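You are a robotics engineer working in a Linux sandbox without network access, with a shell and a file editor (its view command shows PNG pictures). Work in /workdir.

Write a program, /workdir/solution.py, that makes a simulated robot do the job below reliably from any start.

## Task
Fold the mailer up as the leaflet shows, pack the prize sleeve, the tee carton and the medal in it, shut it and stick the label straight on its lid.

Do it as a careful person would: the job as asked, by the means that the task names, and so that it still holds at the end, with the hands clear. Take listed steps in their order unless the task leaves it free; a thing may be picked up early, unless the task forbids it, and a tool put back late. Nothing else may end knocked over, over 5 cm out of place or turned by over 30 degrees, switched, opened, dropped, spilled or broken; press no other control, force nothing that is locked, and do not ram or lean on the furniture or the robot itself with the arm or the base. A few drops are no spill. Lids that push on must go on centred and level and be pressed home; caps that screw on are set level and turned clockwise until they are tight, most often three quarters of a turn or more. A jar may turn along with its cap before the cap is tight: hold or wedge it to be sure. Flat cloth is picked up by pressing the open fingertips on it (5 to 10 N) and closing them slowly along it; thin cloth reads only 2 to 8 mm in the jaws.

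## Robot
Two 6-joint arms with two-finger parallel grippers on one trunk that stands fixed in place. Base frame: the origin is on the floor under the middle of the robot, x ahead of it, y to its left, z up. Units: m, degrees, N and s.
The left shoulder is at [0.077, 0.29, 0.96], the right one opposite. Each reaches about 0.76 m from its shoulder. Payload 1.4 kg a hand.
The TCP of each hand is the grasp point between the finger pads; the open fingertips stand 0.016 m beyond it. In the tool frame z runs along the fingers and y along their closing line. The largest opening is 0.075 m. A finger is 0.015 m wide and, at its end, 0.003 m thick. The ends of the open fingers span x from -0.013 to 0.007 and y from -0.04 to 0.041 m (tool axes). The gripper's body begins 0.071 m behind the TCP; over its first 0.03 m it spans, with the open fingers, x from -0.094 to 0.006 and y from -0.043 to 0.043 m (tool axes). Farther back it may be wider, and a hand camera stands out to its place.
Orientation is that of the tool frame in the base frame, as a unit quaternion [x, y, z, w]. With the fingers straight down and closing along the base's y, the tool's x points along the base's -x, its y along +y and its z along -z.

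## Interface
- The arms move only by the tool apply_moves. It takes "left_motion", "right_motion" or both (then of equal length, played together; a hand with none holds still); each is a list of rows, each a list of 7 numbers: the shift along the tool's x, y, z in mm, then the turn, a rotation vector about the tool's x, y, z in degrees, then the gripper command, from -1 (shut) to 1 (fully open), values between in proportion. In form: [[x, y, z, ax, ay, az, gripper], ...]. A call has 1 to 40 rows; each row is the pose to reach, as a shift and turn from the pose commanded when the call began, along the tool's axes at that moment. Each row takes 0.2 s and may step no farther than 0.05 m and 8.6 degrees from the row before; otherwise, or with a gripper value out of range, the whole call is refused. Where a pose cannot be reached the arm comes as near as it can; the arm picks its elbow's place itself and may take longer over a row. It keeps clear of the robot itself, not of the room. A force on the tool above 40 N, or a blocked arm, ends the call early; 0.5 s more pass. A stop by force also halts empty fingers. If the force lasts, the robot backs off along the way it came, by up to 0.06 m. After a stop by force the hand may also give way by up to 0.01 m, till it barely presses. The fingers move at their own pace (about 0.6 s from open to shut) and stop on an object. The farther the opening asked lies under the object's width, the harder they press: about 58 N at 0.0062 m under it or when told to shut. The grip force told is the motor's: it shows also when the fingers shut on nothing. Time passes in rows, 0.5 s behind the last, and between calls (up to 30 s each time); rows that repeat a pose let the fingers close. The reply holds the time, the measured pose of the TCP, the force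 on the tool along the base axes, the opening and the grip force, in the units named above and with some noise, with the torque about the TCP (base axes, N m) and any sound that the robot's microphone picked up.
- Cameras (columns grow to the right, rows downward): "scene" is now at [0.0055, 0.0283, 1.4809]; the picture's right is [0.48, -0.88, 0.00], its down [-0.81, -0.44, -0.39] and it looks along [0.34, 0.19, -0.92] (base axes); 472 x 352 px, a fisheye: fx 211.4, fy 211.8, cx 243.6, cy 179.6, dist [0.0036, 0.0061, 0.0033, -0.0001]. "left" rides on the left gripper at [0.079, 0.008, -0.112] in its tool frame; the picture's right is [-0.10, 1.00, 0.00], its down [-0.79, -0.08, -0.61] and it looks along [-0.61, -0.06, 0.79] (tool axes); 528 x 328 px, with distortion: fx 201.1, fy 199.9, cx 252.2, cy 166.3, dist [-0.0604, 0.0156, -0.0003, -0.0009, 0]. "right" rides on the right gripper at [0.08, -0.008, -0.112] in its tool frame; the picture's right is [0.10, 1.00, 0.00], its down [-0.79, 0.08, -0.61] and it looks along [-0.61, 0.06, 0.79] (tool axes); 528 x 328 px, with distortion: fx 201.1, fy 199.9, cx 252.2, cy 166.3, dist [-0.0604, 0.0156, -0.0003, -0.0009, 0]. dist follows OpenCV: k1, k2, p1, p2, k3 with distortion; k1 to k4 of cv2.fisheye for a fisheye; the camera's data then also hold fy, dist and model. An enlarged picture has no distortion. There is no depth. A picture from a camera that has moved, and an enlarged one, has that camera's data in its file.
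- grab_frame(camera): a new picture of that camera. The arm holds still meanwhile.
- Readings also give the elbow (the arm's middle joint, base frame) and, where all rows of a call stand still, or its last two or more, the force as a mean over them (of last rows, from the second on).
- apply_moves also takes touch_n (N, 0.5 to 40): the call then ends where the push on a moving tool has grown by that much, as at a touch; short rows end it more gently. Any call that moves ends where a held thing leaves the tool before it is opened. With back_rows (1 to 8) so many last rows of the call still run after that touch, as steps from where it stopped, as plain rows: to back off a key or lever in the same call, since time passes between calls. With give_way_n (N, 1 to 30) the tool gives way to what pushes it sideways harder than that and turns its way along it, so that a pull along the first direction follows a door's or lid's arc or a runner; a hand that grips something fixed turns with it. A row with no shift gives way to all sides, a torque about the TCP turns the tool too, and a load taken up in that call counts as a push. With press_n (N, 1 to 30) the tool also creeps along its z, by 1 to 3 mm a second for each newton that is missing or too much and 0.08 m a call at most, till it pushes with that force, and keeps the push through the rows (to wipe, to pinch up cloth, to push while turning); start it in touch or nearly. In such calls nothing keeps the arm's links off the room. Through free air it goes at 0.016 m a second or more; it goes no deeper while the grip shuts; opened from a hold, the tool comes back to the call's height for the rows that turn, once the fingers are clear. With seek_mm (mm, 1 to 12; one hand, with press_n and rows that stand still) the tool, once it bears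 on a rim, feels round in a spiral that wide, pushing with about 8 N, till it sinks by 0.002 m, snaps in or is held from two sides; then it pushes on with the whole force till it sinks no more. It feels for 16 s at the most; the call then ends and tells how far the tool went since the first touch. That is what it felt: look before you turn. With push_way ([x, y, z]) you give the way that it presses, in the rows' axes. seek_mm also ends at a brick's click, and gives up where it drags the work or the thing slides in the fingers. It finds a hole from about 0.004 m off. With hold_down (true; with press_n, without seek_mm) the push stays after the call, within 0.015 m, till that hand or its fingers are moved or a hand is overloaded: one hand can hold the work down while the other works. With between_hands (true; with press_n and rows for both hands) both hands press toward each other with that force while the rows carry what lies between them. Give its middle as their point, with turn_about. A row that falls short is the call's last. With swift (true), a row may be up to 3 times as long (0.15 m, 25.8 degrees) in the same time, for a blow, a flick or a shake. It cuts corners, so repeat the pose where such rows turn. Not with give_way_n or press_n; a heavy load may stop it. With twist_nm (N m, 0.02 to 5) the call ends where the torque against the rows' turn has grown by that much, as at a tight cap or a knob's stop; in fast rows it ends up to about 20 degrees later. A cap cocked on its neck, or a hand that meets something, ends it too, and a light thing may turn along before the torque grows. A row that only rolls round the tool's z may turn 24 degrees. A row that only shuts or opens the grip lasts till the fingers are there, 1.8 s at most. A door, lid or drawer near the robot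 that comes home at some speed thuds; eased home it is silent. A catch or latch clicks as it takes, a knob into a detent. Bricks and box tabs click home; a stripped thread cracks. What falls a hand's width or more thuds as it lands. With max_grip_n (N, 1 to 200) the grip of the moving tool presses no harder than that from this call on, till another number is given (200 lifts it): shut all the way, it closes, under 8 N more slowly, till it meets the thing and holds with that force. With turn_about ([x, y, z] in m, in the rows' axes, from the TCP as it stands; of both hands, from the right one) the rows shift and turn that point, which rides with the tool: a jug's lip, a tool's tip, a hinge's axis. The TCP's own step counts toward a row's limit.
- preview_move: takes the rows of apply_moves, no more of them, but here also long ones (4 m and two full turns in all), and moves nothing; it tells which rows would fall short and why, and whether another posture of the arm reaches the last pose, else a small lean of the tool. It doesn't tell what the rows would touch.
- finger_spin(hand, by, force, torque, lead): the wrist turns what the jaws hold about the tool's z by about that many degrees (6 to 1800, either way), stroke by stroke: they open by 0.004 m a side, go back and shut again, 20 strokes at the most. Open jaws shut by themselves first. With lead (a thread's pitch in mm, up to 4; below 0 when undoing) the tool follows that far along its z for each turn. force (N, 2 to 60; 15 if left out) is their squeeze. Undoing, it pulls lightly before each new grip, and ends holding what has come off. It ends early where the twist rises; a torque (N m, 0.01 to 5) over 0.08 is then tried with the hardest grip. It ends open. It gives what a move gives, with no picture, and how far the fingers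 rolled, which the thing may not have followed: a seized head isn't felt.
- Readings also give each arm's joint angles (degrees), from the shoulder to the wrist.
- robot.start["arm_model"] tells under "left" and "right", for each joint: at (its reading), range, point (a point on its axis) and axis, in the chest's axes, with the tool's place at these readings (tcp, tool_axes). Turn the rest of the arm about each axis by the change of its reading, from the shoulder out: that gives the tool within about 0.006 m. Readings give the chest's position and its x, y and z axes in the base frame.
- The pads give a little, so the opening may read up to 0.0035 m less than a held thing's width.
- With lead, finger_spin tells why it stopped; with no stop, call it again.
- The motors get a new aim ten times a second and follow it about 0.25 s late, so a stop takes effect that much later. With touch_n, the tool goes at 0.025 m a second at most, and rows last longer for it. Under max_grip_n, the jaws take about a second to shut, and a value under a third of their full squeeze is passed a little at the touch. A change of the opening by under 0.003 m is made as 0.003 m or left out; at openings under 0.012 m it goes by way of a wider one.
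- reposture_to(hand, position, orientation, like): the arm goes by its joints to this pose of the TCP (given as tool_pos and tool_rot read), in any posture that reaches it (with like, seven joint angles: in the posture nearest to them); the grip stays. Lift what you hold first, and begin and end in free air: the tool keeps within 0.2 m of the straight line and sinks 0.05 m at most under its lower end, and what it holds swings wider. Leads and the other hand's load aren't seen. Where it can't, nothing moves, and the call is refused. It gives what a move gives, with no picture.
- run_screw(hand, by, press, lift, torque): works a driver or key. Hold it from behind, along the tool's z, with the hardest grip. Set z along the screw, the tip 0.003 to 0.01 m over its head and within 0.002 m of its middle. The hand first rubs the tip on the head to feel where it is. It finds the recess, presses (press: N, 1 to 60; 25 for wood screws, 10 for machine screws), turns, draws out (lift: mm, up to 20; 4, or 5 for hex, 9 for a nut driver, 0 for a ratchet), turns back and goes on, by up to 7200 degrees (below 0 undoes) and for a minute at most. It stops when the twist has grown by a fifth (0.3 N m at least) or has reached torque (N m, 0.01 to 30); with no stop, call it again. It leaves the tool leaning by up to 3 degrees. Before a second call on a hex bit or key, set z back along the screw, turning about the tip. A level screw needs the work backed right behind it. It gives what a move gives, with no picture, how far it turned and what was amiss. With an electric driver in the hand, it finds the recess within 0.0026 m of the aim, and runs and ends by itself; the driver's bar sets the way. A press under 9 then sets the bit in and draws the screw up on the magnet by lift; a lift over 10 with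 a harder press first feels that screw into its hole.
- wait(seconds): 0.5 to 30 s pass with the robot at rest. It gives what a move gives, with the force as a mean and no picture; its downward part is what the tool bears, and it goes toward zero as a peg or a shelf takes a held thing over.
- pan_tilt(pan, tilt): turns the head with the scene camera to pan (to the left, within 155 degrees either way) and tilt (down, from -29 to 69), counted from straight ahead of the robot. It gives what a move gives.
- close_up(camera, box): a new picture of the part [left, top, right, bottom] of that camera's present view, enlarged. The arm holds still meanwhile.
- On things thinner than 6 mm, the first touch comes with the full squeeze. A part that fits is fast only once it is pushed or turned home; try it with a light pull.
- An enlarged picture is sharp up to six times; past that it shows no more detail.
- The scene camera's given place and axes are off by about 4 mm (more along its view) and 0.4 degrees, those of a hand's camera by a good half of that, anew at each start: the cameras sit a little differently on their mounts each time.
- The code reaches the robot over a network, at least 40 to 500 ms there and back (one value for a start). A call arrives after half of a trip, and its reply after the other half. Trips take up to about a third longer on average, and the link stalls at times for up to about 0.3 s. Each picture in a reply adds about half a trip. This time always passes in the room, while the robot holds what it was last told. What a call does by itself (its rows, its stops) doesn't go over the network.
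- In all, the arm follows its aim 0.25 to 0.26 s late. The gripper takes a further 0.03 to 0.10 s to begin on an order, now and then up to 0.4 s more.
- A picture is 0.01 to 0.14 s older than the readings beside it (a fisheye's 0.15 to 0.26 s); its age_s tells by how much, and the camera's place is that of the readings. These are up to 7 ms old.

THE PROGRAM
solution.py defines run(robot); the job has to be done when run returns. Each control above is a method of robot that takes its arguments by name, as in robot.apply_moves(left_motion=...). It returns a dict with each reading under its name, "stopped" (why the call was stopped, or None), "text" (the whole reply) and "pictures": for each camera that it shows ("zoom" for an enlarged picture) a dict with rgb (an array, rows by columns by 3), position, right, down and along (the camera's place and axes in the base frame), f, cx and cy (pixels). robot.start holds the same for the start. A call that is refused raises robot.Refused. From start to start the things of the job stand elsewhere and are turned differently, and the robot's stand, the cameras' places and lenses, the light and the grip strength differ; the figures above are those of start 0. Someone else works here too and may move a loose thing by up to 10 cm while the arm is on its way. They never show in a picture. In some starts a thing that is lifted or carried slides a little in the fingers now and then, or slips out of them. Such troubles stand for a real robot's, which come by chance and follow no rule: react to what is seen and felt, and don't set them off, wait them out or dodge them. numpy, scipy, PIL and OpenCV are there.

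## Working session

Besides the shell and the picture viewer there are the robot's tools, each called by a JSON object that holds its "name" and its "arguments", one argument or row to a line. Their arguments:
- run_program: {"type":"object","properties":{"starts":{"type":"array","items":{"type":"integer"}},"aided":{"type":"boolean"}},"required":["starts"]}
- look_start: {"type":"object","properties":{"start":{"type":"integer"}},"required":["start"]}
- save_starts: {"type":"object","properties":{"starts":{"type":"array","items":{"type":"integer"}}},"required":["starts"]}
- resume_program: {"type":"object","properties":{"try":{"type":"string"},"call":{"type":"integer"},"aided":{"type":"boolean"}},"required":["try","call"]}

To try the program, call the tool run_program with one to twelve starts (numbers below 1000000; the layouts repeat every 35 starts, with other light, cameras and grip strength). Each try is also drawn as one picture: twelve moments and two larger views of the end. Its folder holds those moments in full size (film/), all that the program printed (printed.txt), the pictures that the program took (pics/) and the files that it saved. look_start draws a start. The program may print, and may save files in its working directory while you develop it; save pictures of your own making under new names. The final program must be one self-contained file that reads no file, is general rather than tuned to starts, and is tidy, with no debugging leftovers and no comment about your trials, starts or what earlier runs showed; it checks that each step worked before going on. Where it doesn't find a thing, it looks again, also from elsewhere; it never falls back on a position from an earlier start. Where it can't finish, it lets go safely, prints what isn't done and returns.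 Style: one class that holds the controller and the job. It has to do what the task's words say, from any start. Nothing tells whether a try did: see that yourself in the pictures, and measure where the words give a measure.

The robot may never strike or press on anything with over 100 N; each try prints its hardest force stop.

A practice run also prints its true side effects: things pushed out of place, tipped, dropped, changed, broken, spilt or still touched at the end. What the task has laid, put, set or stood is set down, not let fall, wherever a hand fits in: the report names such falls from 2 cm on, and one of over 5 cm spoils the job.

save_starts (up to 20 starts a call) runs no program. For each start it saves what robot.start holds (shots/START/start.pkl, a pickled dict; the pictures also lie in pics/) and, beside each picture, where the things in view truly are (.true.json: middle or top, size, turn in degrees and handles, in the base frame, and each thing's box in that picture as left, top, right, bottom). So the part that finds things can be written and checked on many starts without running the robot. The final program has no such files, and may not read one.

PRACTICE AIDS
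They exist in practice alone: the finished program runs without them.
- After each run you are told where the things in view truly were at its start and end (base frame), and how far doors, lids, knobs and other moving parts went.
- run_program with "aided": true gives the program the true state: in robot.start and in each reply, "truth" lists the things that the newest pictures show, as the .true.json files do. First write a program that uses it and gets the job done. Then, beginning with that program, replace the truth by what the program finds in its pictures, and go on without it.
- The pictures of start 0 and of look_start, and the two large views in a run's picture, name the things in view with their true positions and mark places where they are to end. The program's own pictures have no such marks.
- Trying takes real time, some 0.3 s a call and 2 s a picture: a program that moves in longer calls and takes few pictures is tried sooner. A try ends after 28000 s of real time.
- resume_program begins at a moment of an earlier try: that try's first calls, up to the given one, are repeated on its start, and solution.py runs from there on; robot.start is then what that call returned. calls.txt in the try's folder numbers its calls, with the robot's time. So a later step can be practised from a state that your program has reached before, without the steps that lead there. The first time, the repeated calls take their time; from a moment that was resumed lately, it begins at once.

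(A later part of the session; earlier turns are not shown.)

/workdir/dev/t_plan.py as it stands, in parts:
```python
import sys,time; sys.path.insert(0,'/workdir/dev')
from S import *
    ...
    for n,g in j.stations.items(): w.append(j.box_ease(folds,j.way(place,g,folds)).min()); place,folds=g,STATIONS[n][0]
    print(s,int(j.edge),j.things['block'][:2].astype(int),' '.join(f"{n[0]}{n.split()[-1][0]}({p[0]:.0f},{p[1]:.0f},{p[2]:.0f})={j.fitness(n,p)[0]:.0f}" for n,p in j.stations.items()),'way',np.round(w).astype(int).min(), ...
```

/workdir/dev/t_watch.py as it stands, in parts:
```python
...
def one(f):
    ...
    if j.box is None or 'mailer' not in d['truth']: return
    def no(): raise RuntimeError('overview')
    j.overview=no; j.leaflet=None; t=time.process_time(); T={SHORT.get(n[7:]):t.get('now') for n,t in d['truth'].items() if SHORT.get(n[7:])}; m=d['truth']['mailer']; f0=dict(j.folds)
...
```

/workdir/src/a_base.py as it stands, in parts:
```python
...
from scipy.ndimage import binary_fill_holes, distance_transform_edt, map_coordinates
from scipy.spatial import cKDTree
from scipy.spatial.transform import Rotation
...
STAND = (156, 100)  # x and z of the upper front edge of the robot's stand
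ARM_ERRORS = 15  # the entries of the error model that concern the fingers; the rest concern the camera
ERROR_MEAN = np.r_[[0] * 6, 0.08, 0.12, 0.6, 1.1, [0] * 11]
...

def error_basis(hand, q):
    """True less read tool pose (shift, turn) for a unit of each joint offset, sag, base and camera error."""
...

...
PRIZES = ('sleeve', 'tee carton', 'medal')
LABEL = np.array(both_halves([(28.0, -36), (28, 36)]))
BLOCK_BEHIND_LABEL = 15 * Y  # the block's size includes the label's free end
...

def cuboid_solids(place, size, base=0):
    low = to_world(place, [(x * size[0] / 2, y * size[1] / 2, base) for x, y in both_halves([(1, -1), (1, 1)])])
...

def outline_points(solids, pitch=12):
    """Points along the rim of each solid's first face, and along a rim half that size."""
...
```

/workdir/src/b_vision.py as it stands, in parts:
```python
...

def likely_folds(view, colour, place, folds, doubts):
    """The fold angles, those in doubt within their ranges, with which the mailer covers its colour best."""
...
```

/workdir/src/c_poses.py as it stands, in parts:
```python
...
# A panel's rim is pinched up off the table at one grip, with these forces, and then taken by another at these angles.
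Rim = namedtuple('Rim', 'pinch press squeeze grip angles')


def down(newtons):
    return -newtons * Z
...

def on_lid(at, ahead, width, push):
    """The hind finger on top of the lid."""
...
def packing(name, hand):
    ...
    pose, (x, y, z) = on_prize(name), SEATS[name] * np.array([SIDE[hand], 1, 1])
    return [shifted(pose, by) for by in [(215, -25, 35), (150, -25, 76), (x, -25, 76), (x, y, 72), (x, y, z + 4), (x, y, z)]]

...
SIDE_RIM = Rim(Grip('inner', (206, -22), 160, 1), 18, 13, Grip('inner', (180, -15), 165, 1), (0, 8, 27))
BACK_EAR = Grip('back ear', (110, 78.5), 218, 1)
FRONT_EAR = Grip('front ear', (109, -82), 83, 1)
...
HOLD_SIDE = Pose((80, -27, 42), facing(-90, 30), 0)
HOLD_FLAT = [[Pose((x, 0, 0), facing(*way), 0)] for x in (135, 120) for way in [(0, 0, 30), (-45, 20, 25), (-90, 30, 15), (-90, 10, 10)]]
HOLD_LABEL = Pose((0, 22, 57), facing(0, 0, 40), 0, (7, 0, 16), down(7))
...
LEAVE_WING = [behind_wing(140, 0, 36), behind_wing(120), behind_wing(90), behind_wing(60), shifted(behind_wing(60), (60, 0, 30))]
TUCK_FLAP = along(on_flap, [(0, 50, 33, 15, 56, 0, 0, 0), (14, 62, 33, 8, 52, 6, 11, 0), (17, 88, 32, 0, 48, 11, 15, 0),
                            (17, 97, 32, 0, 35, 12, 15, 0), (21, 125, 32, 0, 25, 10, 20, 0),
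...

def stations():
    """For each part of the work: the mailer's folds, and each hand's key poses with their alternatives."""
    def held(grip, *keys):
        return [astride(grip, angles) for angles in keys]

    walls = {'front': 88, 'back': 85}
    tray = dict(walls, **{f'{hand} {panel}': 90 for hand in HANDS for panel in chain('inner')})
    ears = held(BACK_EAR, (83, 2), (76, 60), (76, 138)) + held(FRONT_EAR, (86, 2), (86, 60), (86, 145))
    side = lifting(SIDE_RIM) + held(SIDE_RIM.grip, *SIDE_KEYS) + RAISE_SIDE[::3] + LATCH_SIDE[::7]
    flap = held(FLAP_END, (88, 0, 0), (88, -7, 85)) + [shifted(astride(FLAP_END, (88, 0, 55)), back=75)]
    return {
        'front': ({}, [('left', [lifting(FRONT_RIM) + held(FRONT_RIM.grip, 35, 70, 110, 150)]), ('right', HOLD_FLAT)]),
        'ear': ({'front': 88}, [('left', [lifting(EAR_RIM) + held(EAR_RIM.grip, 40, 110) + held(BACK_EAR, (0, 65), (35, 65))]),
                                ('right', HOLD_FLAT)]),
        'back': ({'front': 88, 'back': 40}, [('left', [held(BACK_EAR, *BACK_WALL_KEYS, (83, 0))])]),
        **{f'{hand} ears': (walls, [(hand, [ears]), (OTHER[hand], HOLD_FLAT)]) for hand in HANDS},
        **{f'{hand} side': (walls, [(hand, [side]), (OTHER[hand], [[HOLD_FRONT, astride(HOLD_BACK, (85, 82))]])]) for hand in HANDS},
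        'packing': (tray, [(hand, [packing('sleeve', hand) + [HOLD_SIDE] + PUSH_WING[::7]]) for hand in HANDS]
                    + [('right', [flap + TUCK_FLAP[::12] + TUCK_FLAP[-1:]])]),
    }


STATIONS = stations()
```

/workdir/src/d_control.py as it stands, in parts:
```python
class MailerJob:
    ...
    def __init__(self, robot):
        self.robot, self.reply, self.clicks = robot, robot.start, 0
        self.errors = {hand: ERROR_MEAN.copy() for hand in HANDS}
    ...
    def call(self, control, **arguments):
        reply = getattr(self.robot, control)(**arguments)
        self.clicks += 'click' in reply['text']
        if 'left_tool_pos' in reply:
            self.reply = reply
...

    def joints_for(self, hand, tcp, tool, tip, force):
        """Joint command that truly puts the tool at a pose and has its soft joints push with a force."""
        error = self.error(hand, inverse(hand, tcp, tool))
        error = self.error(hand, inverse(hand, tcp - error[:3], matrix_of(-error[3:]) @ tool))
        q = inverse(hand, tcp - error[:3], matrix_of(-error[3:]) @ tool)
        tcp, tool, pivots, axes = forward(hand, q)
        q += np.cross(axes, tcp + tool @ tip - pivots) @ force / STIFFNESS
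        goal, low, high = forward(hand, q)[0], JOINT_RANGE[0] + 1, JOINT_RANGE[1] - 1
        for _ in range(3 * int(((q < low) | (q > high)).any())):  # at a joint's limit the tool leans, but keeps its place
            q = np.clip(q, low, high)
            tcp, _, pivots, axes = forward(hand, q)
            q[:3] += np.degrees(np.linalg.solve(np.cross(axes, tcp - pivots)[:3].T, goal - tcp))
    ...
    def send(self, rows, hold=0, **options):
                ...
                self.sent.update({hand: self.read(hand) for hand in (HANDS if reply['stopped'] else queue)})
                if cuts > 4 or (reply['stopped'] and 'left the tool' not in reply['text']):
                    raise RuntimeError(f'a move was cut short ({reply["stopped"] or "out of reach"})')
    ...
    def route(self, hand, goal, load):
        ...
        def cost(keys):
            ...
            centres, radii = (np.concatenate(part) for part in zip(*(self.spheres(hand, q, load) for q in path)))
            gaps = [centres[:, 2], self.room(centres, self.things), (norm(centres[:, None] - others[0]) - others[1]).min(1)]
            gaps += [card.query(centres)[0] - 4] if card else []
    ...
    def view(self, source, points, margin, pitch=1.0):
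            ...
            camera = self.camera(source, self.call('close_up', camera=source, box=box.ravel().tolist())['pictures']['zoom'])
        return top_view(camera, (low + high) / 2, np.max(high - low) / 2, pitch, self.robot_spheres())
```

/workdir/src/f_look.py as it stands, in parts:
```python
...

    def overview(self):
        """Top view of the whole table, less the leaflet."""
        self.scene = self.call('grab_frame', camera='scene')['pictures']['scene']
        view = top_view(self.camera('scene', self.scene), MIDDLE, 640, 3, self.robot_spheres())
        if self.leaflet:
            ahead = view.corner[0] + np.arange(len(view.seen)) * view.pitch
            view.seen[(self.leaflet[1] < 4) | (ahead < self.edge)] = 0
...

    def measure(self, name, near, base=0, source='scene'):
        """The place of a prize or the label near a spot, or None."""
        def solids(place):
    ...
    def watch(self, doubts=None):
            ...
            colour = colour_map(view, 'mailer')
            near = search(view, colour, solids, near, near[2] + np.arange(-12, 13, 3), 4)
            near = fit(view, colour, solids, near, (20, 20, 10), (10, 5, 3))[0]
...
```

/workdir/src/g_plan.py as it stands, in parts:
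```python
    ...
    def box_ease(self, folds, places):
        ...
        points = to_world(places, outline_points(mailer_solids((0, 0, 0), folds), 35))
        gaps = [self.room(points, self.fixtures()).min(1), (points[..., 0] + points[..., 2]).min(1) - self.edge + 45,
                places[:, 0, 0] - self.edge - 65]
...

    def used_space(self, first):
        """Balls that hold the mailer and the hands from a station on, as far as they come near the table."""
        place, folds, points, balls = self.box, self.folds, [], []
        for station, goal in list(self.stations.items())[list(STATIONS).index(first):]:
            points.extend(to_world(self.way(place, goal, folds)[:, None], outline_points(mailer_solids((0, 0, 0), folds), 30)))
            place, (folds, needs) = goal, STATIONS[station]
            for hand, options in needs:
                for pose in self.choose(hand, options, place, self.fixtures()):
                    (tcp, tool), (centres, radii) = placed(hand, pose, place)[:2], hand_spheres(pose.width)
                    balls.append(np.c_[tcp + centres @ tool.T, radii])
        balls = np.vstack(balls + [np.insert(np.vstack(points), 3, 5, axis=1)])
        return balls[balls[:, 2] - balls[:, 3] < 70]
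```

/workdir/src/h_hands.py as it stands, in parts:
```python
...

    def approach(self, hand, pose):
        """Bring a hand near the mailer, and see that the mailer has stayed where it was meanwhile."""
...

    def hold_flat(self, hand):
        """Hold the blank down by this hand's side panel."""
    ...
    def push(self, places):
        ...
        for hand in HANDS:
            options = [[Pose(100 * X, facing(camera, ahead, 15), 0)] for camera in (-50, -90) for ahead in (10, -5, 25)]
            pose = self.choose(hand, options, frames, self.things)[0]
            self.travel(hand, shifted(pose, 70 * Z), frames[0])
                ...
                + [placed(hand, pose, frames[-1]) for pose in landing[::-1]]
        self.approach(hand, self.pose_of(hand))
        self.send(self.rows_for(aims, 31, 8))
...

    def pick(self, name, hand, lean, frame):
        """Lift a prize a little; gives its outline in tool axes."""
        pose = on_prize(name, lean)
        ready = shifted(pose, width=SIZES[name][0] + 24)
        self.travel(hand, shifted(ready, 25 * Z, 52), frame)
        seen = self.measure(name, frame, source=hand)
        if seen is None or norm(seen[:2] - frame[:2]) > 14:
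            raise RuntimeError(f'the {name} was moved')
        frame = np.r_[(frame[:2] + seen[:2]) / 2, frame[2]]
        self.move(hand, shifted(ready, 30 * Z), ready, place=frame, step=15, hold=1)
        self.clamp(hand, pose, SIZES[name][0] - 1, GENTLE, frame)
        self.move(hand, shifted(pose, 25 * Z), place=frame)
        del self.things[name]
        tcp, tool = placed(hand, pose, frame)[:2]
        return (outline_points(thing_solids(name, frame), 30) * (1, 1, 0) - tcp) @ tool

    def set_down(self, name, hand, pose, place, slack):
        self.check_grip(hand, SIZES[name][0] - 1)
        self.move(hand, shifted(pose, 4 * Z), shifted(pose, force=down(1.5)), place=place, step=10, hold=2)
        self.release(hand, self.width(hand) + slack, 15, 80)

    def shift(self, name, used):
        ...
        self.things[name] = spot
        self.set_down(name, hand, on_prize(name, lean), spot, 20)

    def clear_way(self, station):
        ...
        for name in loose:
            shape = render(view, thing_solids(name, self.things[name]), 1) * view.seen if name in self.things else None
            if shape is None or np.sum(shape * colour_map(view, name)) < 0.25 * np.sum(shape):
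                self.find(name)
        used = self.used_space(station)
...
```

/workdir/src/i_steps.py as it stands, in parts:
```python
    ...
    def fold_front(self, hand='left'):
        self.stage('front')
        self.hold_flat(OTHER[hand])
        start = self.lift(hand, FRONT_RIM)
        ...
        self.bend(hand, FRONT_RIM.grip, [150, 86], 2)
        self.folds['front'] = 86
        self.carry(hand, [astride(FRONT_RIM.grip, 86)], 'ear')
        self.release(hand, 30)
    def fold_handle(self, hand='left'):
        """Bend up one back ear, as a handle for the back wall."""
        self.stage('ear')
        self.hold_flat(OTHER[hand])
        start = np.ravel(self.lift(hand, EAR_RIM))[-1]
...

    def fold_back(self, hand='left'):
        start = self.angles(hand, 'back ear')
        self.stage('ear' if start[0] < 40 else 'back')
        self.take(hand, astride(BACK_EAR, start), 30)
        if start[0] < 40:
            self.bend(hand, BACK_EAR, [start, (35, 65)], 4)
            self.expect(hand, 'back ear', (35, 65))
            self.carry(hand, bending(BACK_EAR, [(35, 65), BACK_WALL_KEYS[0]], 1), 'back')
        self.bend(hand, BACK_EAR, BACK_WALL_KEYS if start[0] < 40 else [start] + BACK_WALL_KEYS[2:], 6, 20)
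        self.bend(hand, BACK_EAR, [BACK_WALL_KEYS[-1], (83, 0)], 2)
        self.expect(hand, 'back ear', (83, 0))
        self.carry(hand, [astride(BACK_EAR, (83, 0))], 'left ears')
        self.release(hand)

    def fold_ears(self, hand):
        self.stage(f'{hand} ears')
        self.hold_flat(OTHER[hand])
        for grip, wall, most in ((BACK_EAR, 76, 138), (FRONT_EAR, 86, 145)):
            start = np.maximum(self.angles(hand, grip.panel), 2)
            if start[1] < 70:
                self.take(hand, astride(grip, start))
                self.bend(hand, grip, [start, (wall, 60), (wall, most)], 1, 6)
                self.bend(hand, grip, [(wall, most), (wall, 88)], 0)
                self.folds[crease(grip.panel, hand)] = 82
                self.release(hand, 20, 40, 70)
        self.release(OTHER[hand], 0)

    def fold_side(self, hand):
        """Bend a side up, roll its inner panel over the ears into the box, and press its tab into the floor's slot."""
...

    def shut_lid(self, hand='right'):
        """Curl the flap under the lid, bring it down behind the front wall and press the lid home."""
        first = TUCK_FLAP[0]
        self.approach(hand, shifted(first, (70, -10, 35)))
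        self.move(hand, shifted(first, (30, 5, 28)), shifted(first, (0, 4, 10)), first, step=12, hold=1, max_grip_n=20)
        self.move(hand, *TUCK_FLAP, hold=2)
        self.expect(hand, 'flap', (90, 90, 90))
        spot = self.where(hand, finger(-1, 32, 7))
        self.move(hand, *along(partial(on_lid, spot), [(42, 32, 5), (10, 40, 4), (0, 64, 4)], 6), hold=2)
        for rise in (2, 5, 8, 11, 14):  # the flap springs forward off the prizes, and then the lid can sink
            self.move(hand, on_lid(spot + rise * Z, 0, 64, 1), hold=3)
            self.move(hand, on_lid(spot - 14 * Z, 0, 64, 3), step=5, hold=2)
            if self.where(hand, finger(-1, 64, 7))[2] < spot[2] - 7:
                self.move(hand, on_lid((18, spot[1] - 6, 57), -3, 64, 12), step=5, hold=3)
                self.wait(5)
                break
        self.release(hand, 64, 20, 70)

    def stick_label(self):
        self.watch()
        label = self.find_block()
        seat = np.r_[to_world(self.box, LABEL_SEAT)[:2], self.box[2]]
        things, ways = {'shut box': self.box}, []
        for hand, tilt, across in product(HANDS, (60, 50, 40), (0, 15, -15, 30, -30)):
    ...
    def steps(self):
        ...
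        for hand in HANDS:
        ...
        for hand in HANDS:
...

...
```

View /tmp/a.png

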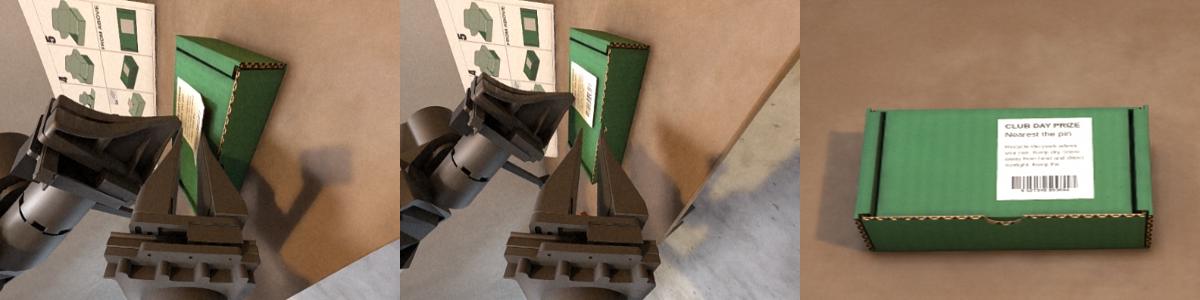

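```bash
cd /workdir; cp -r src /tmp/src_073; cat > /tmp/e.py <<'E'
import sys; sys.path.insert(0,'/workdir/dev')
from ed import *
rep("from scipy.spatial import cKDTree","from scipy.optimize import lsq_linear\nfrom scipy.spatial import cKDTree")
rep('''def error_basis(hand, q):''','''def nearest_joints(hand, tcp, tool, tip):
    """Joint angles within their ranges; at a limit the tool leans, but its tip keeps its place."""
    q, limits = inverse(hand, tcp, tool), JOINT_RANGE + [[1], [-1]]
    for _ in range(4 * (q != np.clip(q, *limits)).any()):
        q = np.clip(q, *limits)
        at, rot, pivots, axes = forward(hand, q)
        slopes = np.c_[np.radians(np.cross(axes, at + rot @ tip - pivots)), axes / 3].T
        q += lsq_linear(slopes, np.r_[tcp - at + (tool - rot) @ tip, vector_of(tool @ rot.T) / 3], np.clip(limits - q, -9, 9)).x
    return q


def wrist_points(hand, tcp, tool):
    """Points from the forearm to the wrist."""
    q, wrist = inverse(hand, tcp, tool), tcp + tool @ WRIST
    plane = turn(Z, SIDE[hand] * q[..., 0])
    link, fore = (plane @ turn(Y, q[..., 1:last].sum(-1)) @ Z for last in (4, 3))
    return np.stack([wrist - 74 * link - 70 * fore, wrist - 74 * link, wrist - 37 * link, wrist], -2)


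def error_basis(hand, q):''')
rep("ARM_ERRORS = 15 ","WRISTS_APART = 145  # the robot lets them come no nearer to each other\nARM_ERRORS = 15 ")
redef('joints_for','''
    def joints_for(self, hand, tcp, tool, tip, force):
        """Joint command that truly puts the tool at a pose and has its soft joints push with a force."""
        q = nearest_joints(hand, tcp, tool, tip)
        for _ in range(2):
            error = self.error(hand, q)
            q = nearest_joints(hand, tcp - error[:3], matrix_of(-error[3:]) @ tool, tip)
        tcp, tool, pivots, axes = forward(hand, q)
        q += np.cross(axes, tcp + tool @ tip - pivots) @ force / STIFFNESS
        return nearest_joints(hand, *forward(hand, q)[:2], tip)
''')
rep('''        self.robot, self.reply, self.clicks = robot, robot.start, 0''','''        self.robot, self.reply = robot, robot.start''')
rep('''        self.clicks += 'click' in reply['text']\n''','')
rep('''                if cuts > 4 or (reply['stopped'] and 'left the tool' not in reply['text']):''',
'''                short = max(map(float, re.findall(r'would meet[^;]*; short by ([\\d.]+) m', reply['text'])), default=0)
                if cuts > 4 or short > 0.02 or (reply['stopped'] and 'left the tool' not in reply['text']):''')
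rep('''(norm(centres[:, None] - others[0]) - others[1]).min(1)]''','''(norm(centres[:, None] - others[0]) - 1.35 * others[1]).min(1)]''')
# masks
rep('''        return top_view(camera, (low + high) / 2, np.max(high - low) / 2, pitch, self.robot_spheres())
''','''        view = top_view(camera, (low + high) / 2, np.max(high - low) / 2, pitch, self.robot_spheres())
        return self.on_table(view) if source == 'scene' else view

    def on_table(self, view):
        """A scene view less the leaflet and the floor."""
        if self.leaflet:
            steps = np.arange(len(view.seen)) * view.pitch
            grid = np.stack(np.meshgrid(view.corner[0] + steps, view.corner[1] + steps), -1)
            view.seen[(sample(*self.leaflet, grid) < 4) | (grid[..., 0] < self.edge - 4)] = 0
        return view
''')
redef('overview','''
    def overview(self):
        """Top view of the whole table."""
        self.scene = self.call('grab_frame', camera='scene')['pictures']['scene']
        return self.on_table(top_view(self.camera('scene', self.scene), MIDDLE, 640, 3, self.robot_spheres()))
''')
# stations
rep('''BACK_EAR = Grip('back ear', (110, 78.5), 218, 1)''','''HANDLE = Grip('back ear', (110, 78.5), 218, 1)
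BACK_EAR = Grip('back ear', (113, 76), 215, 1)''')
rep('''HOLD_FLAT = [[Pose((x, 0, 0), facing(*way), 0)] for x in (135, 120) for way in [(0, 0, 30), (-45, 20, 25), (-90, 30, 15), (-90, 10, 10)]]''',
'''HOLD_FLAT = [[Pose((x, 0, 0), facing(*way), 0)] for x in (135, 165, 120)
             for way in [(0, 0, 30), (-45, 20, 25), (-90, 30, 15), (-90, 10, 10)]]''')
redef('stations','''
def stations():
    def held(grip, *keys):
        return [astride(grip, angles) for angles in keys]

    walls = {'front': 88, 'back': 85}
    tray = dict(walls, **{f'{hand} {panel}': 90 for hand in HANDS for panel in chain('inner')})
    handle = lifting(EAR_RIM) + held(EAR_RIM.grip, 40, 110) + held(HANDLE, (0, 65), (35, 65))
    ears = held(BACK_EAR, (76, 2), (76, 60), (76, 138)) + held(FRONT_EAR, (86, 2), (86, 60), (86, 145))
    side = lifting(SIDE_RIM) + held(SIDE_RIM.grip, *SIDE_KEYS) + RAISE_SIDE[::3] + ROLL_SIDE[-1:]
    flap = held(FLAP_END, (88, 0, 0), (88, -7, 85)) + [shifted(astride(FLAP_END, (88, 0, 55)), back=75)]
    last = {hand: packing('sleeve', hand) + [HOLD_SIDE] + PUSH_WING[::7] for hand in HANDS}
    last['right'] += flap + tucking(0, 50)[::-8]
    return {
        'front': Station({}, {'left': lifting(FRONT_RIM) + held(FRONT_RIM.grip, 35, 70, 110, 150)}, HOLD_FLAT),
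        'ear': Station({'front': 88}, {'left': handle}, HOLD_FLAT),
        'back': Station({'front': 88, 'back': 40}, {'left': held(HANDLE, *BACK_WALL_KEYS, (83, 0))}),
        **{f'{hand} ears': Station(walls, {hand: ears}, HOLD_FLAT) for hand in HANDS},
        **{f'{hand} side': Station(walls, {hand: side}, [[HOLD_FRONT, astride(HOLD_BACK, (85, 82))]]) for hand in HANDS},
        'packing': Station(tray, last),
    }
''')
rep('''Rim = namedtuple('Rim', 'pinch press squeeze grip angles')
''','''Rim = namedtuple('Rim', 'pinch press squeeze grip angles')
# A part of the work: the mailer's folds, each working hand's key poses, and the ways the other hand may hold it.
Station = namedtuple('Station', 'folds work holds', defaults=([],))
''')
s=open('/workdir/src/c_poses.py').read(); a=s.index('TUCK_FLAP = along'); b=s.index('\n\ndef stations')
open('/workdir/src/c_poses.py','w').write(s[:a]+s[b:])
rep('''def on_lid(at''','''def tucking(lid, flap):
    """Poses that curl the flap under the lid from these angles on, and lower it behind the front wall."""
    keys = [(14, 62, 33, 8, 52, 6, 11, 0), (17, 88, 32, 0, 48, 11, 15, 0), (17, 97, 32, 0, 35, 12, 15, 0),
            (21, 125, 32, 0, 25, 10, 20, 0), (33, 135, 33, 10, 23, 6, 25, 0), (52, 135, 34, 26, 25, 0, 0, 4.5),
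            (72, 128, 36, 42, 32, 0, 0, 5.5)]
    ahead = [key for key in keys if key[0] > lid - 25 and key[1] > min(flap + 5, 120)]
    return along(on_flap, [(lid, flap, 33, 15 + lid / 5, 56, 0, 0, 0)] + ahead, 4)


def on_lid(at''')
redef('fitness','''
    def hold_ease(self, station, places, things):
        """The ease of each way to hold the mailer at each place, with regard to the working arm too."""
        (hand, work), = STATIONS[station].work.items()
        places, holder = np.reshape(places, (-1, 3)), OTHER[hand]
        worker = np.concatenate([wrist_points(hand, *placed(hand, pose, places)[:2]) for pose in work], 1)

        def spare(pose):
            wrist = wrist_points(holder, *placed(holder, pose, places)[:2])
            return (norm(worker[:, None] - wrist[:, :, None]).min((1, 2)) - WRISTS_APART) / 3

        return np.array([np.min([self.ease(holder, poses, places, things), *map(spare, poses)], 0)
                         for poses in STATIONS[station].holds])

    def best_hold(self, station, place, things):
        return STATIONS[station].holds[self.hold_ease(station, place, things).argmax()]

    def fitness(self, station, places):
        """How well each place suits a station, in terms of ease."""
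        (folds, work, holds), places = STATIONS[station], np.reshape(places, (-1, 3))
        tests = [partial(self.box_ease, folds)] + [partial(self.ease, *part, things=self.fixtures()) for part in work.items()]
        tests += [lambda at: self.hold_ease(station, at, self.fixtures()).max(0)] * bool(holds)
        lack = np.zeros(len(places))
        for test in tests:
            live = lack < max(1.5 * self.AMPLE, lack.min() + 1)
            lack[live] = np.hypot(lack[live], self.AMPLE - test(places[live]))
        return self.AMPLE - lack
''')
redef('plan','''
    def plan(self):
        """Choose where the mailer stands for each part of the work, so that it is slid little."""
        grid = np.array(list(product(range(300, 541, 15), range(-120, 301, 20), range(-138, 1, 6))), float)
        trails, costs = [[self.box]], 0
        for station in STATIONS:
            fitness = self.fitness(station, grid)
            good = np.argsort(self.apart(grid, (410, 60, -70)) / 1000 - fitness)[:800]
            far = self.apart(grid[good, None], [trail[-1] for trail in trails])
            total = costs + far / 100 + (far > 0) - fitness[good, None]
            trails, costs = [trails[i] + [place] for i, place in zip(total.argmin(1), grid[good])], total.min(1)
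        self.stations = dict(zip(STATIONS, trails[costs.argmin()][1:]))
''')
redef('used_space','''
    def used_space(self, first):
        """Balls that hold the mailer and the hands from a station on, as far as they come near the table."""
        place, folds, points, balls = self.box, self.folds, [], []
        for station, goal in list(self.stations.items())[list(STATIONS).index(first):]:
            points.extend(to_world(self.way(place, goal, folds)[:, None], outline_points(mailer_solids((0, 0, 0), folds), 30)))
            place, (folds, work, holds) = goal, STATIONS[station]
            for hand in HANDS if holds else work:
                for pose in work.get(hand) or self.best_hold(station, place, self.fixtures()):
                    (tcp, tool), (centres, radii) = placed(hand, pose, place)[:2], hand_spheres(pose.width)
                    balls.append(np.c_[tcp + centres @ tool.T, radii])
        balls = np.vstack(balls + [np.insert(np.vstack(points), 3, 5, axis=1)])
        return balls[balls[:, 2] - balls[:, 3] < 70]
''')
redef('hold_flat','''
    def hold_flat(self, hand, station):
        """Bring the blank to a station and hold it down by this hand's side panel."""
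        self.stage(station)
        pose, = self.best_hold(station, self.box, self.things)
        self.approach(hand, shifted(pose, 70 * Z))
        self.move(hand, shifted(pose, 10 * Z), shifted(pose, 5 * Z), pose, shifted(pose, force=down(3)), shifted(pose, force=down(12)))
''')
rep('''        self.stage('front')
        self.hold_flat(OTHER[hand])''','''        self.hold_flat(OTHER[hand], 'front')''')
rep('''        self.stage('ear')
        self.hold_flat(OTHER[hand])''','''        self.hold_flat(OTHER[hand], 'ear')''')
rep('''        self.folds['front'] = 86
''','''        for side in HANDS:
            self.expect(side, 'front ear', (86, -12))  # the side panels bend the ears back on the way
''')
redef('approach','''
    def check_place(self):
        view = self.view('scene', outline_points(mailer_solids(self.box, self.folds)), 45, 2)
        astray = (colour_map(view, 'mailer') - render(view, mailer_solids(self.box, self.folds), 1)) * view.seen
        if cv2.erode(np.uint8(astray > 0.5), disc(view, 6)).sum() > 40:
            raise RuntimeError('the mailer was moved')

    def approach(self, hand, pose):
        """Bring a hand near the mailer, and see that it has stayed where it was unless the other hand holds it."""
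        self.travel(hand, pose)
        if not self.aim[OTHER[hand]][4].any():
            self.check_place()
''')
rep('''        self.approach(hand, self.pose_of(hand))''','''        self.check_place()''')
redef('pose_of','')
rep('''            options = [[Pose(100 * X, facing(camera, ahead, 15), 0)] for camera in (-50, -90) for ahead in (10, -5, 25)]
            pose = self.choose(hand, options, frames, self.things)[0]''','''            options = [Pose(100 * X, facing(camera, ahead, 15), 0) for camera in (-50, -90) for ahead in (10, -5, 25)]
            pose = max(options, key=lambda pose: self.ease(hand, [pose], frames, self.things).min())''')
redef('choose','')
redef('release','''
    def draw_off(self, hand, opening=24, back=32, rise=50):
        """Stop pushing, open the jaws where they are and draw them back."""
        tcp, tool, width, tip, _ = self.aim[hand]
        opening, off = max(opening, width), tcp - back * tool[:, 2]
        keys = [(tcp, width), (tcp, opening), (tcp, opening), (off + 0.35 * rise * Z, opening), (off + rise * Z, opening)]
        self.send(self.rows_for({hand: [(at, tool, jaws, tip, np.zeros(3)) for at, jaws in keys]}, 25, 8))

    def release(self, hand, *way):
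        self.draw_off(hand, *way)
        self.park(hand)
''')
redef('fold_back','''
    def fold_back(self, hand='left'):
        self.stage('ear' if self.folds['back'] < 40 else 'back')
        start = self.angles(hand, 'back ear')
        self.take(hand, astride(HANDLE, start), 30)
        if start[0] < 40:
            self.bend(hand, HANDLE, [start, (35, 65)], 4)
            self.expect(hand, 'back ear', (35, 65))
            self.carry(hand, bending(HANDLE, [(35, 65), BACK_WALL_KEYS[0]], 1), 'back')
        self.bend(hand, HANDLE, BACK_WALL_KEYS if start[0] < 40 else [start] + BACK_WALL_KEYS[2:], 6, 20)
        self.bend(hand, HANDLE, [BACK_WALL_KEYS[-1], (83, 0)], 2)
        self.expect(hand, 'back ear', (77, 15))
        self.release(hand)
''')
redef('fold_ears','''
    def fold_ears(self, hand):
        self.hold_flat(OTHER[hand], f'{hand} ears')
        for grip, wall, most in ((BACK_EAR, 76, 138), (FRONT_EAR, 86, 145)):
            start = np.maximum(self.angles(hand, grip.panel), (wall - 3, 2))
            if start[1] < 70:
                self.take(hand, astride(grip, start))
                self.bend(hand, grip, [start, (wall, 60), (wall, most)], 1, 6)
                self.bend(hand, grip, [(wall, most), (wall, 88)], 0)
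                self.folds[crease(grip.panel, hand)] = 82
                self.draw_off(hand, 20, 40, 70)
        self.park(hand)
        self.release(OTHER[hand], 0)
''')
rep('''fold(partial(self.fold_ears, hand), 66, f'{hand} back ear', f'{hand} front ear')''','''fold(partial(self.fold_ears, hand), 66, f'{hand} back ear', f'{hand} front ear',
                                                     doubts={f'{hand} wing': (-10, 70)})''')
redef('shut_lid','''
    def shut_lid(self, hand='right'):
        """Tuck the flap in behind the front wall and press the lid home."""
        if self.folds['lid'] < 62:
            path = tucking(self.folds['lid'], self.folds['flap'])
            self.approach(hand, shifted(path[0], (70, -10, 35)))
            self.move(hand, shifted(path[0], (30, 5, 28)), shifted(path[0], (0, 4, 10)), path[0], step=12, hold=1, max_grip_n=20)
            self.move(hand, *path, hold=2)
            spot = self.where(hand, finger(-1, 32, 7))
            self.move(hand, *along(partial(on_lid, spot), [(42, 32, 5), (10, 40, 4), (0, 64, 4)], 6), hold=2)
        else:
            rot, shift = folded('lid', self.angles(hand, 'lid'))
            spot = rot @ (18, 180, -CARD / 2) + shift
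            self.approach(hand, on_lid(spot + 50 * Z, 0, 64, 0))
        self.expect(hand, 'flap', (90, 90, 90))
        for rise in (2, 5, 8, 11, 14):  # the flap springs forward off the prizes, and then the lid can sink
            self.move(hand, on_lid(spot + rise * Z, 0, 64, 1), hold=3)
            self.move(hand, on_lid((*spot[:2], max(spot[2] - 14, 57)), 0, 64, 3), step=5, hold=2)
            if self.where(hand, finger(-1, 64, 7))[2] < max(spot[2] - 7, 70):
                self.move(hand, on_lid((18, spot[1] - 6, 57), -3, 64, 12), step=5, hold=3)
                self.wait(5)
                break
        self.release(hand, 64, 20, 70)
''')
E
python3 /tmp/e.py && time python3 dev/t_plan.py 0 3 7 12 21 28
```

```text
0 270 [ 657 -257] ff(420,60,-42)=9 ee(420,60,-42)=9 bb(420,60,-90)=9 le(420,60,-90)=9 re(405,40,-78)=9 ls(390,60,-84)=2 rs(390,60,-84)=2 pp(390,60,-84)=9 way 9 11s
3 192 [ 415 -304] ff(405,40,-42)=9 ee(405,40,-42)=9 bb(405,80,-90)=9 le(405,80,-90)=9 re(360,40,-72)=9 ls(390,100,-84)=2 rs(390,100,-84)=1 pp(390,100,-84)=9 way 0 11s
7 273 [ 604 -309] ff(420,100,-48)=9 ee(420,100,-48)=9 bb(420,60,-90)=9 le(420,60,-90)=9 re(405,40,-78)=9 ls(390,60,-84)=2 rs(390,60,-84)=2 pp(390,60,-84)=9 way 9 11s
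12 273 [ 616 -171] ff(420,100,-48)=9 ee(420,100,-48)=9 bb(420,60,-90)=9 le(420,60,-90)=9 re(405,40,-78)=9 ls(390,60,-84)=2 rs(390,60,-84)=2 pp(390,60,-84)=9 way 9 11s
21 321 [ 652 -351] ff(465,40,-42)=7 ee(450,160,-48)=2 bb(435,60,-90)=9 le(435,60,-90)=9 re(435,0,-84)=9 ls(435,0,-84)=1 rs(435,0,-84)=2 pp(435,0,-84)=9 way 5 10s
28 315 [ 580 -141] ff(465,100,-42)=2 ee(450,160,-48)=3 bb(420,60,-90)=9 le(420,60,-90)=9 re(405,-40,-84)=9 ls(405,-40,-84)=0 rs(405,-40,-84)=2 pp(405,-40,-84)=9 way -8 10s
real	1m5.565s
user	0m55.873s
sys	0m9.328s
```

```bash
cd /workdir; cat > /tmp/e.py <<'E'
import sys; sys.path.insert(0,'/workdir/dev')
from ed import *
redef('approach','''
    def approach(self, hand, pose):
        """Bring a hand near the mailer, and see that the mailer has stayed where it was meanwhile."""
        self.travel(hand, pose)
        self.check_place()
''')
rep('''(points[..., 0] + points[..., 2]).min(1) - self.edge + 45,''','''points[..., 0].min(1) - max(self.edge - 80, STAND[0]),''')
E
python3 /tmp/e.py; sed -i "s/np.round(w).astype(int).min()/[(i,round(x)) for i,x in enumerate(w) if x<5]/; s/for n,p in j.stations.items()),'way'/.replace('=9','') for n,p in j.stations.items()),'way'/" dev/t_plan.py; (python3 dev/t_plan.py 1 3 9 17 19 20 > /tmp/o1 & python3 dev/t_plan.py 21 22 24 26 28 33 > /tmp/o2; wait; cat /tmp/o1 /tmp/o2)
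```

```text
1 273 [ 609 -374] ff(405,40,-42) ee(405,40,-42) bb(420,60,-90) le(420,60,-90) re(405,40,-78) ls(390,60,-84)=2 rs(390,60,-84)=2 pp(390,60,-84) way [(0, -2)] 11s
3 192 [ 415 -304] ff(405,40,-42) ee(405,40,-42) bb(405,80,-90) le(405,80,-90) re(360,40,-72) ls(390,100,-84)=2 rs(390,100,-84)=1 pp(390,100,-84) way [(2, 0)] 13s
9 279 [ 596 -170] ff(420,100,-48) ee(420,100,-48) bb(405,20,-96) le(405,20,-96) re(405,-20,-84) ls(405,0,-90)=2 rs(405,0,-90)=2 pp(405,0,-90) way [] 12s
17 228 [ 523 -140] ff(405,160,-42) ee(405,160,-42) bb(405,80,-90) le(405,80,-90) re(345,-60,-84) ls(375,20,-90)=2 rs(375,20,-90)=2 pp(375,20,-90) way [] 11s
19 222 [611 -82] ff(420,140,-48) ee(420,140,-48) bb(435,100,-84) le(435,100,-84) re(375,80,-72) ls(390,60,-84)=2 rs(390,60,-84)=2 pp(390,60,-84) way [(2, 3)] 11s
20 183 [ 393 -256] ff(405,40,-42) ee(405,40,-42) bb(405,80,-90) le(405,80,-90) re(390,80,-72) ls(390,140,-78)=2 rs(390,140,-78)=1 pp(390,120,-84) way [(2, 0)] 11s
21 321 [ 652 -351] ff(450,80,-42) ee(435,100,-42)=8 bb(435,60,-90) le(435,60,-90) re(435,0,-84) ls(435,0,-84)=1 rs(435,0,-84)=2 pp(435,0,-84) way [] 10s
22 222 [615 -41] ff(405,160,-42) ee(405,160,-42) bb(405,80,-90) le(405,80,-90) re(405,40,-78) ls(390,60,-84)=2 rs(390,60,-84)=2 pp(390,60,-84) way [(2, -9)] 11s
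24 273 [ 533 -161] ff(420,120,-48) ee(420,120,-48) bb(420,60,-90) le(420,60,-90) re(360,-60,-84) ls(405,0,-90)=2 rs(405,0,-90)=2 pp(405,0,-90) way [] 11s
26 228 [609 -69] ff(420,140,-48) ee(420,140,-48) bb(435,100,-84) le(435,100,-84) re(405,40,-78) ls(390,60,-84)=2 rs(390,60,-84)=2 pp(390,60,-84) way [] 12s
28 315 [ 580 -141] ff(435,100,-42)=6 ee(435,100,-42) bb(420,60,-90) le(420,60,-90) re(405,-40,-84) ls(405,-40,-84)=0 rs(405,-40,-84)=2 pp(405,-40,-84) way [(0, -8)] 10s
33 222 [ 426 -250] ff(420,100,-48) ee(420,100,-48) bb(435,100,-84) le(435,100,-84) re(390,80,-72) ls(390,100,-84)=2 rs(390,140,-66)=2 pp(390,120,-84) way [(2, 0)] 11s
```

```bash
cd /workdir; cat > /tmp/p.py <<'E'
import sys; sys.path.insert(0,'/workdir/dev')
from t_plan import *
for s,g in ((28,(435,100,-42)),(1,(405,40,-42))):
    j=mk(s); W=j.way(j.box,np.array(g,float),{}); P=to_world(W[:,None],outline_points(mailer_solids((0,0,0),{}),35))
    print(j.box,j.things['block'],len(W),W[::len(W)//4].round().tolist())
    print(' leaflet',j.room(P,{}).min(1)[::3].round(),'\n block',cuboid_distance(j.things['block'],SIZES['block'],P).min(1)[::3].round(),'\n near',(P[...,0].min(1)-j.edge)[::3].round())
E
python3 /tmp/p.py
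```

```text
[448.  33. -75.] [ 580.6 -141.6 -104. ] 12 [[448.0, 33.0, -75.0], [431.0, 67.0, -70.0], [418.0, 98.0, -63.0], [413.0, 123.0, -50.0]]
 leaflet [ 67.  98. 133. 167.] 
 block [-16.  -5.  22.  43.] 
 near [  8. -14. -34. -64.]
[ 472. -141. -121.] [ 609.6 -374.3 -115. ] 20 [[472.0, -141.0, -121.0], [430.0, -96.0, -101.0], [412.0, -45.0, -79.0], [398.0, 4.0, -58.0]]
 leaflet [38. 33. 37. 42. 46. 50. 54.] 
 block [ -3.  30.  90. 118. 133. 165. 184.] 
 near [ 58.  44.  39.  28.   1. -18. -41.]
```

```bash
cd /workdir; cat > /tmp/e.py <<'E'
import sys; sys.path.insert(0,'/workdir/dev')
from ed import *
redef('likely_folds','''
def likely_folds(view, colour, place, expected, doubts):
    """The fold angles, those in doubt within their ranges, with which the mailer covers its colour best."""
    def best(trials, coarse):
        vote = shrink((2 * colour - 1) * view.seen, coarse) * (coarse * view.pitch) ** 2
        return max(trials, key=lambda trial: np.sum(vote * render(view, mailer_solids(place, trial), coarse))
                   - sum(min(abs(trial[name] - expected[name]), 40) for name in doubts) * 2)

    def angles(name, step):
        return [expected[name], *np.linspace(*doubts[name], int(np.ptp(doubts[name]) / step) + 2)]

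    folds = best([dict(expected, **dict(zip(doubts, trial))) for trial in product(*(angles(name, 24) for name in doubts))], 4)
    for name in doubts:
        folds = best([dict(folds, **{name: angle}) for angle in angles(name, 4)], 2)
    return folds
''')
rep("near[2] + np.arange(-12, 13, 3), 4)","near[2] + np.arange(-24, 25, 4), 4)")
E
python3 /tmp/e.py; time python3 dev/t_watch.py '07*' 2>&1 | cut -c1-170
```

```text
98
070_12_0122 m0.89 [-4.   3.1  0.2] F=51(10,was 51) 0.4s
070_12_0129 m0.90 [-4.   2.9  0.2] F=47(10,was 47) 0.5s
070_12_0136 m0.89 [-3.9  2.8  0.3] F=39(10,was 39) 0.5s
073_12_0121 m0.65 [-4.3  3.6 -0.5] Lfe=5(-11,was -0) 0.4s
073_12_0143 m0.73 [-6.   3.4  0. ] Lfe=0(-13,was 5) 0.4s
073_7_0147 m0.92 [-1.3  0.4 -0.4] Rbe=7(0,was 6) 0.4s
073_7_0158 m0.92 [-1.4 -0.  -0.5] Rbe=8(0,was 7) 0.4s
073_7_0217 m0.76 [-0.3 -1.2  0.1] Lw=-1(64,was -1) 0.9s
073_7_0226 m0.85 [ 0.4 -0.3 -0.9] Lw=-2(64,was -1) 0.3s
073_7_0238 m0.86 [-0.4 -0.8 -0.1] Lw=-2(64,was -2) 1.0s
073_7_0251 m0.85 [-0.1 -0.8 -0.2] Lw=-3(64,was -2) 0.9s
073_7_0264 m0.85 [-0.8 -1.  -0.3] Lw=-3(64,was -3) 0.8s
real	0m20.621s
user	0m38.516s
sys	0m0.865s
```

```bash
cd /workdir; cat > /tmp/e.py <<'E'
import sys; sys.path.insert(0,'/workdir/dev')
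from ed import *
redef('cuboid_solids','') if 0 else None
s=open('/workdir/src/a_base.py').read(); a=s.index('def cuboid_solids'); b=s.index('def outline_points')
open('/workdir/src/a_base.py','w').write(s[:a]+'''def thing_solids(name, place, base=0, slope=0):
    """A prize's faces, or the label's, which may slope down from where it is held."""
    if name == 'label':
        corners = (LABEL - LABEL_GRIP) @ turn(X, slope) + LABEL_GRIP + (base or SIZES['block'][2]) * Z
        return [[(to_world(place, corners), 1)]]
    width, length, height = SIZES[name]
    low = to_world(place, [(x * width / 2, y * length / 2, base) for x, y in both_halves([(1, -1), (1, 1)])])
    high = low + height * Z
    return [[(high, 1)] + [(np.array([low[i - 1], low[i], high[i], high[i - 1]]), name != 'medal') for i in range(4)]]


'''+s[b:])
rep('''LABEL = np.array(both_halves([(28.0, -36), (28, 36)]))''','''LABEL = np.array([(28, -36, 0), (28, 36, 0), (-28, 36, 0), (-28, -36, 0)])
LABEL_GRIP = -23 * Y''')
redef('measure','''
    def measure(self, name, near, source='scene', **lie):
        """The place of a prize or the label near a spot, or None."""
        solids = partial(thing_solids, name, **lie)
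        view = self.view(source, outline_points(solids(near)), 50)
        colour = colour_map(view, name)
        place = search(view, colour, solids, near, near[2] + np.arange(-90, 90, 6), 2)
        place, covariance, matched = fit(view, colour, solids, place, (10, 10, 10), (5, 3, 2))
        return place if matched > 0.55 and np.diag(covariance).max() < 2 else None
''')
rep('''def likely_folds(''','''def missing(view, name, place, base=0):
    """Whether the view shows that a prize is not at this place."""
    top = render(view, [thing_solids(name, place, base)[0][:1]], 1) * view.seen
    return np.sum(top * colour_map(view, name)) < 0.3 * np.sum(top)


def likely_folds(''')
rep('''            shape = render(view, thing_solids(name, self.things[name]), 1) * view.seen if name in self.things else None
            if shape is None or np.sum(shape * colour_map(view, name)) < 0.25 * np.sum(shape):
''','''            if name not in self.things or missing(view, name, self.things[name]):
''')
redef('pick','''
    def pick(self, name, hand, lean, frame):
        """Lift a prize a little, or out of the box; gives its outline in tool axes."""
        pose = on_prize(name, lean)
        ready = shifted(pose, width=SIZES[name][0] + 24)
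        self.travel(hand, shifted(ready, 25 * Z, 52), frame)
        seen = self.measure(name, frame, hand)
        if seen is not None and norm(seen[:2] - frame[:2]) < 14:
            frame = np.r_[(frame[:2] + seen[:2]) / 2, frame[2]]
        elif seen is not None or missing(self.view(hand, [frame * (1, 1, 0)], 90), name, frame):
            raise RuntimeError(f'the {name} was moved')
        self.move(hand, shifted(ready, 30 * Z), ready, place=frame, step=15, hold=1)
        self.clamp(hand, pose, SIZES[name][0] - 1, GENTLE, frame)
        seen = self.measure(name, frame, hand)
        if seen is not None and norm(seen[:2] - frame[:2]) > 9:
            raise RuntimeError(f'the {name} is gripped off its middle')
        self.move(hand, shifted(pose, (25 if norm(frame[:2] - self.box[:2]) > 110 else 76) * Z), place=frame)
        del self.things[name]
        tcp, tool = placed(hand, pose, frame)[:2]
        return (outline_points(thing_solids(name, frame), 30) * (1, 1, 0) - tcp) @ tool
''')
redef('pack','''
    def seated(self, name):
        seat = np.r_[to_world(self.box, SEATS[name])[:2], self.box[2]]
        return not missing(self.view('scene', [seat * (1, 1, 0)], 110), name, seat, SEATS[name][2])

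    def pack(self, name):
        self.watch()
        if not self.seated(name):
            self.stage('packing')
            _, hand, lean, frame = self.prize_grip(name, self.find(name), [30], {**self.things, 'open box': self.box})
            path = packing(name, hand)
            self.travel(hand, path[0], load=self.pick(name, hand, lean, frame))
            self.check_grip(hand, SIZES[name][0] - 1)
            self.move(hand, *path[1:-2], step=35, hold=1)
            with suppress(RuntimeError):
                self.watch()
            self.set_down(name, hand, path[-2:], self.box, 7)
            if not self.seated(name):
                raise RuntimeError(f'the {name} is not in its place')
        self.packed.append(name)
''')
redef('set_down','''
    def set_down(self, name, hand, poses, place, slack):
        """Take a prize through the poses, set it down at the last one and let go."""
        self.move(hand, *poses[:-1], shifted(poses[-1], 4 * Z), place=place, step=10, hold=1)
        self.check_grip(hand, SIZES[name][0] - 1)
        self.move(hand, shifted(poses[-1], force=down(1.5)), place=place, hold=2)
        self.release(hand, self.width(hand) + slack, 15, 80)
''')
rep("self.set_down(name, hand, on_prize(name, lean), spot, 20)","self.set_down(name, hand, [on_prize(name, lean)], spot, 20)")
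rep("(x, y, 72), (x, y, z + 4), (x, y, z)]]","(x, y, 72), (x, y, z)]]")
redef('stick_label','''
    def label_seat(self):
        return np.r_[to_world(self.box, LABEL_SEAT)[:2], self.box[2]]

    def label_grip(self, label):
        """The hand and its family of poses that best take the label from its block to the lid."""
        ways = []
        for hand, tilt, across in product(HANDS, (60, 50, 40), (0, 15, -15, 30, -30)):
            poses = [on_label(tilt, across), on_label(tilt, across, -70, 20), on_label(tilt, across, -15, 60)]
            ease = self.ease(hand, poses, label, {'shut box': self.box})[0], self.ease(hand, poses, self.label_seat(), self.things)[0]
            ways.append((min(*ease, 7) + tilt / 10 - abs(across - 5) / 10, hand, partial(on_label, tilt, across)))
        return max(ways, key=lambda way: way[0])[1:]

    def lay_label(self):
        """Peel the label off its block by its free end and lay it on the lid, where the other hand pins it."""
        self.watch()
        if self.measure('label', self.label_seat(), base=LABEL_SEAT[2]) is not None:
            return
        label = self.find_block()
        hand, pose = self.label_grip(label)
        self.travel(hand, shifted(pose(-75, 20), width=30), label)
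        self.move(hand, shifted(pose(-55, 3), width=30), shifted(pose(-18, 3), width=30), place=label, step=12, hold=2)
        self.move(hand, pose(), place=label, hold=4, max_grip_n=FIRM)
        self.move(hand, pose(-21, 20), pose(-15, 40), pose(-15, 70), place=label, step=6, hold=1)
        self.travel(hand, pose(-23, 60), self.label_seat())
        held = self.measure('label', self.label_seat(), base=pose(-23, 60).at[2], slope=93 - pose.args[0])
        if held is None and self.measure('label', label) is not None:
            raise RuntimeError('the label stayed on its block')
        askew = 0 if held is None else wrap(held[2] - self.box[2], 90)
        with suppress(RuntimeError):
            self.watch()
        seat = self.label_seat() - (askew - np.clip(askew, -1, 1)) * Z
        self.move(hand, pose(-16, 50), pose(-16, 27), pose(-21, 13), pose(-23, 2), place=seat, step=5, hold=2)
        presser = shifted(HOLD_LABEL, (SIDE[OTHER[hand]] * LABEL_SEAT[0] + 8) * X)
        self.travel(OTHER[hand], shifted(presser, (45, 0, 45)))
        self.move(OTHER[hand], shifted(presser, 12 * Z), presser, shifted(presser, force=down(7)), step=10, hold=2)
        opened = [shifted(pose(y, z), width=16, tip=finger(1, 16)) for y, z in ((-23, 2), (-23, 2), (-23, 2), (-50, 5), (-85, 20))]
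        self.move(hand, *opened, place=seat, step=6)
        self.park(hand)
        self.release(OTHER[hand], 0)

    def press_label(self, hand='right'):
        """Dab the label down all over; wiping would drag the box along."""
        self.watch({'lid': (40, 100)})
        label = self.measure('label', self.label_seat(), base=LABEL_SEAT[2])
        if label is None or self.folds['lid'] < 80:
            raise RuntimeError('the label is not on the shut lid')
        spots = [Pose((x, y, LABEL_SEAT[2] - 1), facing(-90, 4), 0) for y in range(28, -29, -14) for x in (-20, 0, 20)]
        self.travel(hand, shifted(spots[0], 40 * Z), label)
        self.check_place()
        dabs = [shifted(spot, up * Z, force=down(push)) for spot in spots for up, push in ((7, 0), (3, 0), (0, 5), (0, 5), (0, 5), (7, 0))]
        self.move(hand, *dabs, place=label, step=25)
        self.release(hand, 0)
        if abs(wrap(label[2] - self.box[2], 180)) > 6:
            raise RuntimeError('the label sits askew')
''')
rep("        steps['sticking the label on'] = self.stick_label\n","        steps['laying the label on'] = self.lay_label\n        steps['pressing the label down'] = self.press_label\n")
rep('''    def measure(self, name, near, base=0, source='scene'):
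        r = super().measure(name, near, base, source);''','''    def measure(self, name, near, source='scene', **lie):
        self.asked = name, near, source, lie; r = super().measure(name, near, source, **lie);''')
E
python3 /tmp/e.py; cat > dev/t_meas.py <<'E'
import sys; sys.path.insert(0,'/workdir/dev')
from t_app import *
for f in [f for a in sys.argv[2:] for f in sorted(glob.glob(f'data/pics/measure_{a}.pkl'))]:
    d=load(f); j=job(d); stub(j,d); j.leaflet=None
    TP=lambda n:(lambda t:t and np.array([t['centre'][0]*1000,t['centre'][1]*1000,t['yaw']-90*(n!='label')]))(d['truth'].get({'sleeve':'prize sleeve'}.get(n,n)))
    if hasattr(j,'asked'): name,near,src,lie=j.asked
    else:
        cam=j.camera(d['source'],d['picture']); c=np.array(cam['rgb'].shape[1::-1])/2
        name=min((n for n in PRIZES+('label',) if TP(n) is not None),key=lambda n:norm(project(cam,TP(n)*(1,1,0))-c) if d['source']=='scene' else norm(TP(n)[:2]-j.read(d['source'])[0][:2])); near,src,lie=TP(name),d['source'],{}
    if sys.argv[1] not in name: continue
    r=j.measure(name,near,src,**lie); p=TP(name)
    print(f[18:-4],src[0],None if r is None else wrap(r-(near if p is None else p),np.array([999,999,90])),end=' | ')
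E
python3 dev/t_meas.py medal '073*' '070_0*'
```

```text
073_0_0015 s [-9.1 -1.5 -0.8] | 073_0_0070 s [-9.2 -1.5 -0.8] | 073_0_0073 r None | 073_0_0078 s [-9.2 -1.5 -0.8] | 073_0_0081 r None | 073_0_0086 s [-9.2 -1.5 -0.7] | 073_0_0089 r None | 073_12_0015 s [-8.7  7.4 -0.1] | 073_21_0015 s [ 5.1 -2.  -0.4] | 073_3_0015 s [-3.8 13.5 -0.2] | 073_7_0015 s [-11.6  10.8  -0.4] | 070_0_0015 s [-9.2 -1.5 -0.8] | 
```

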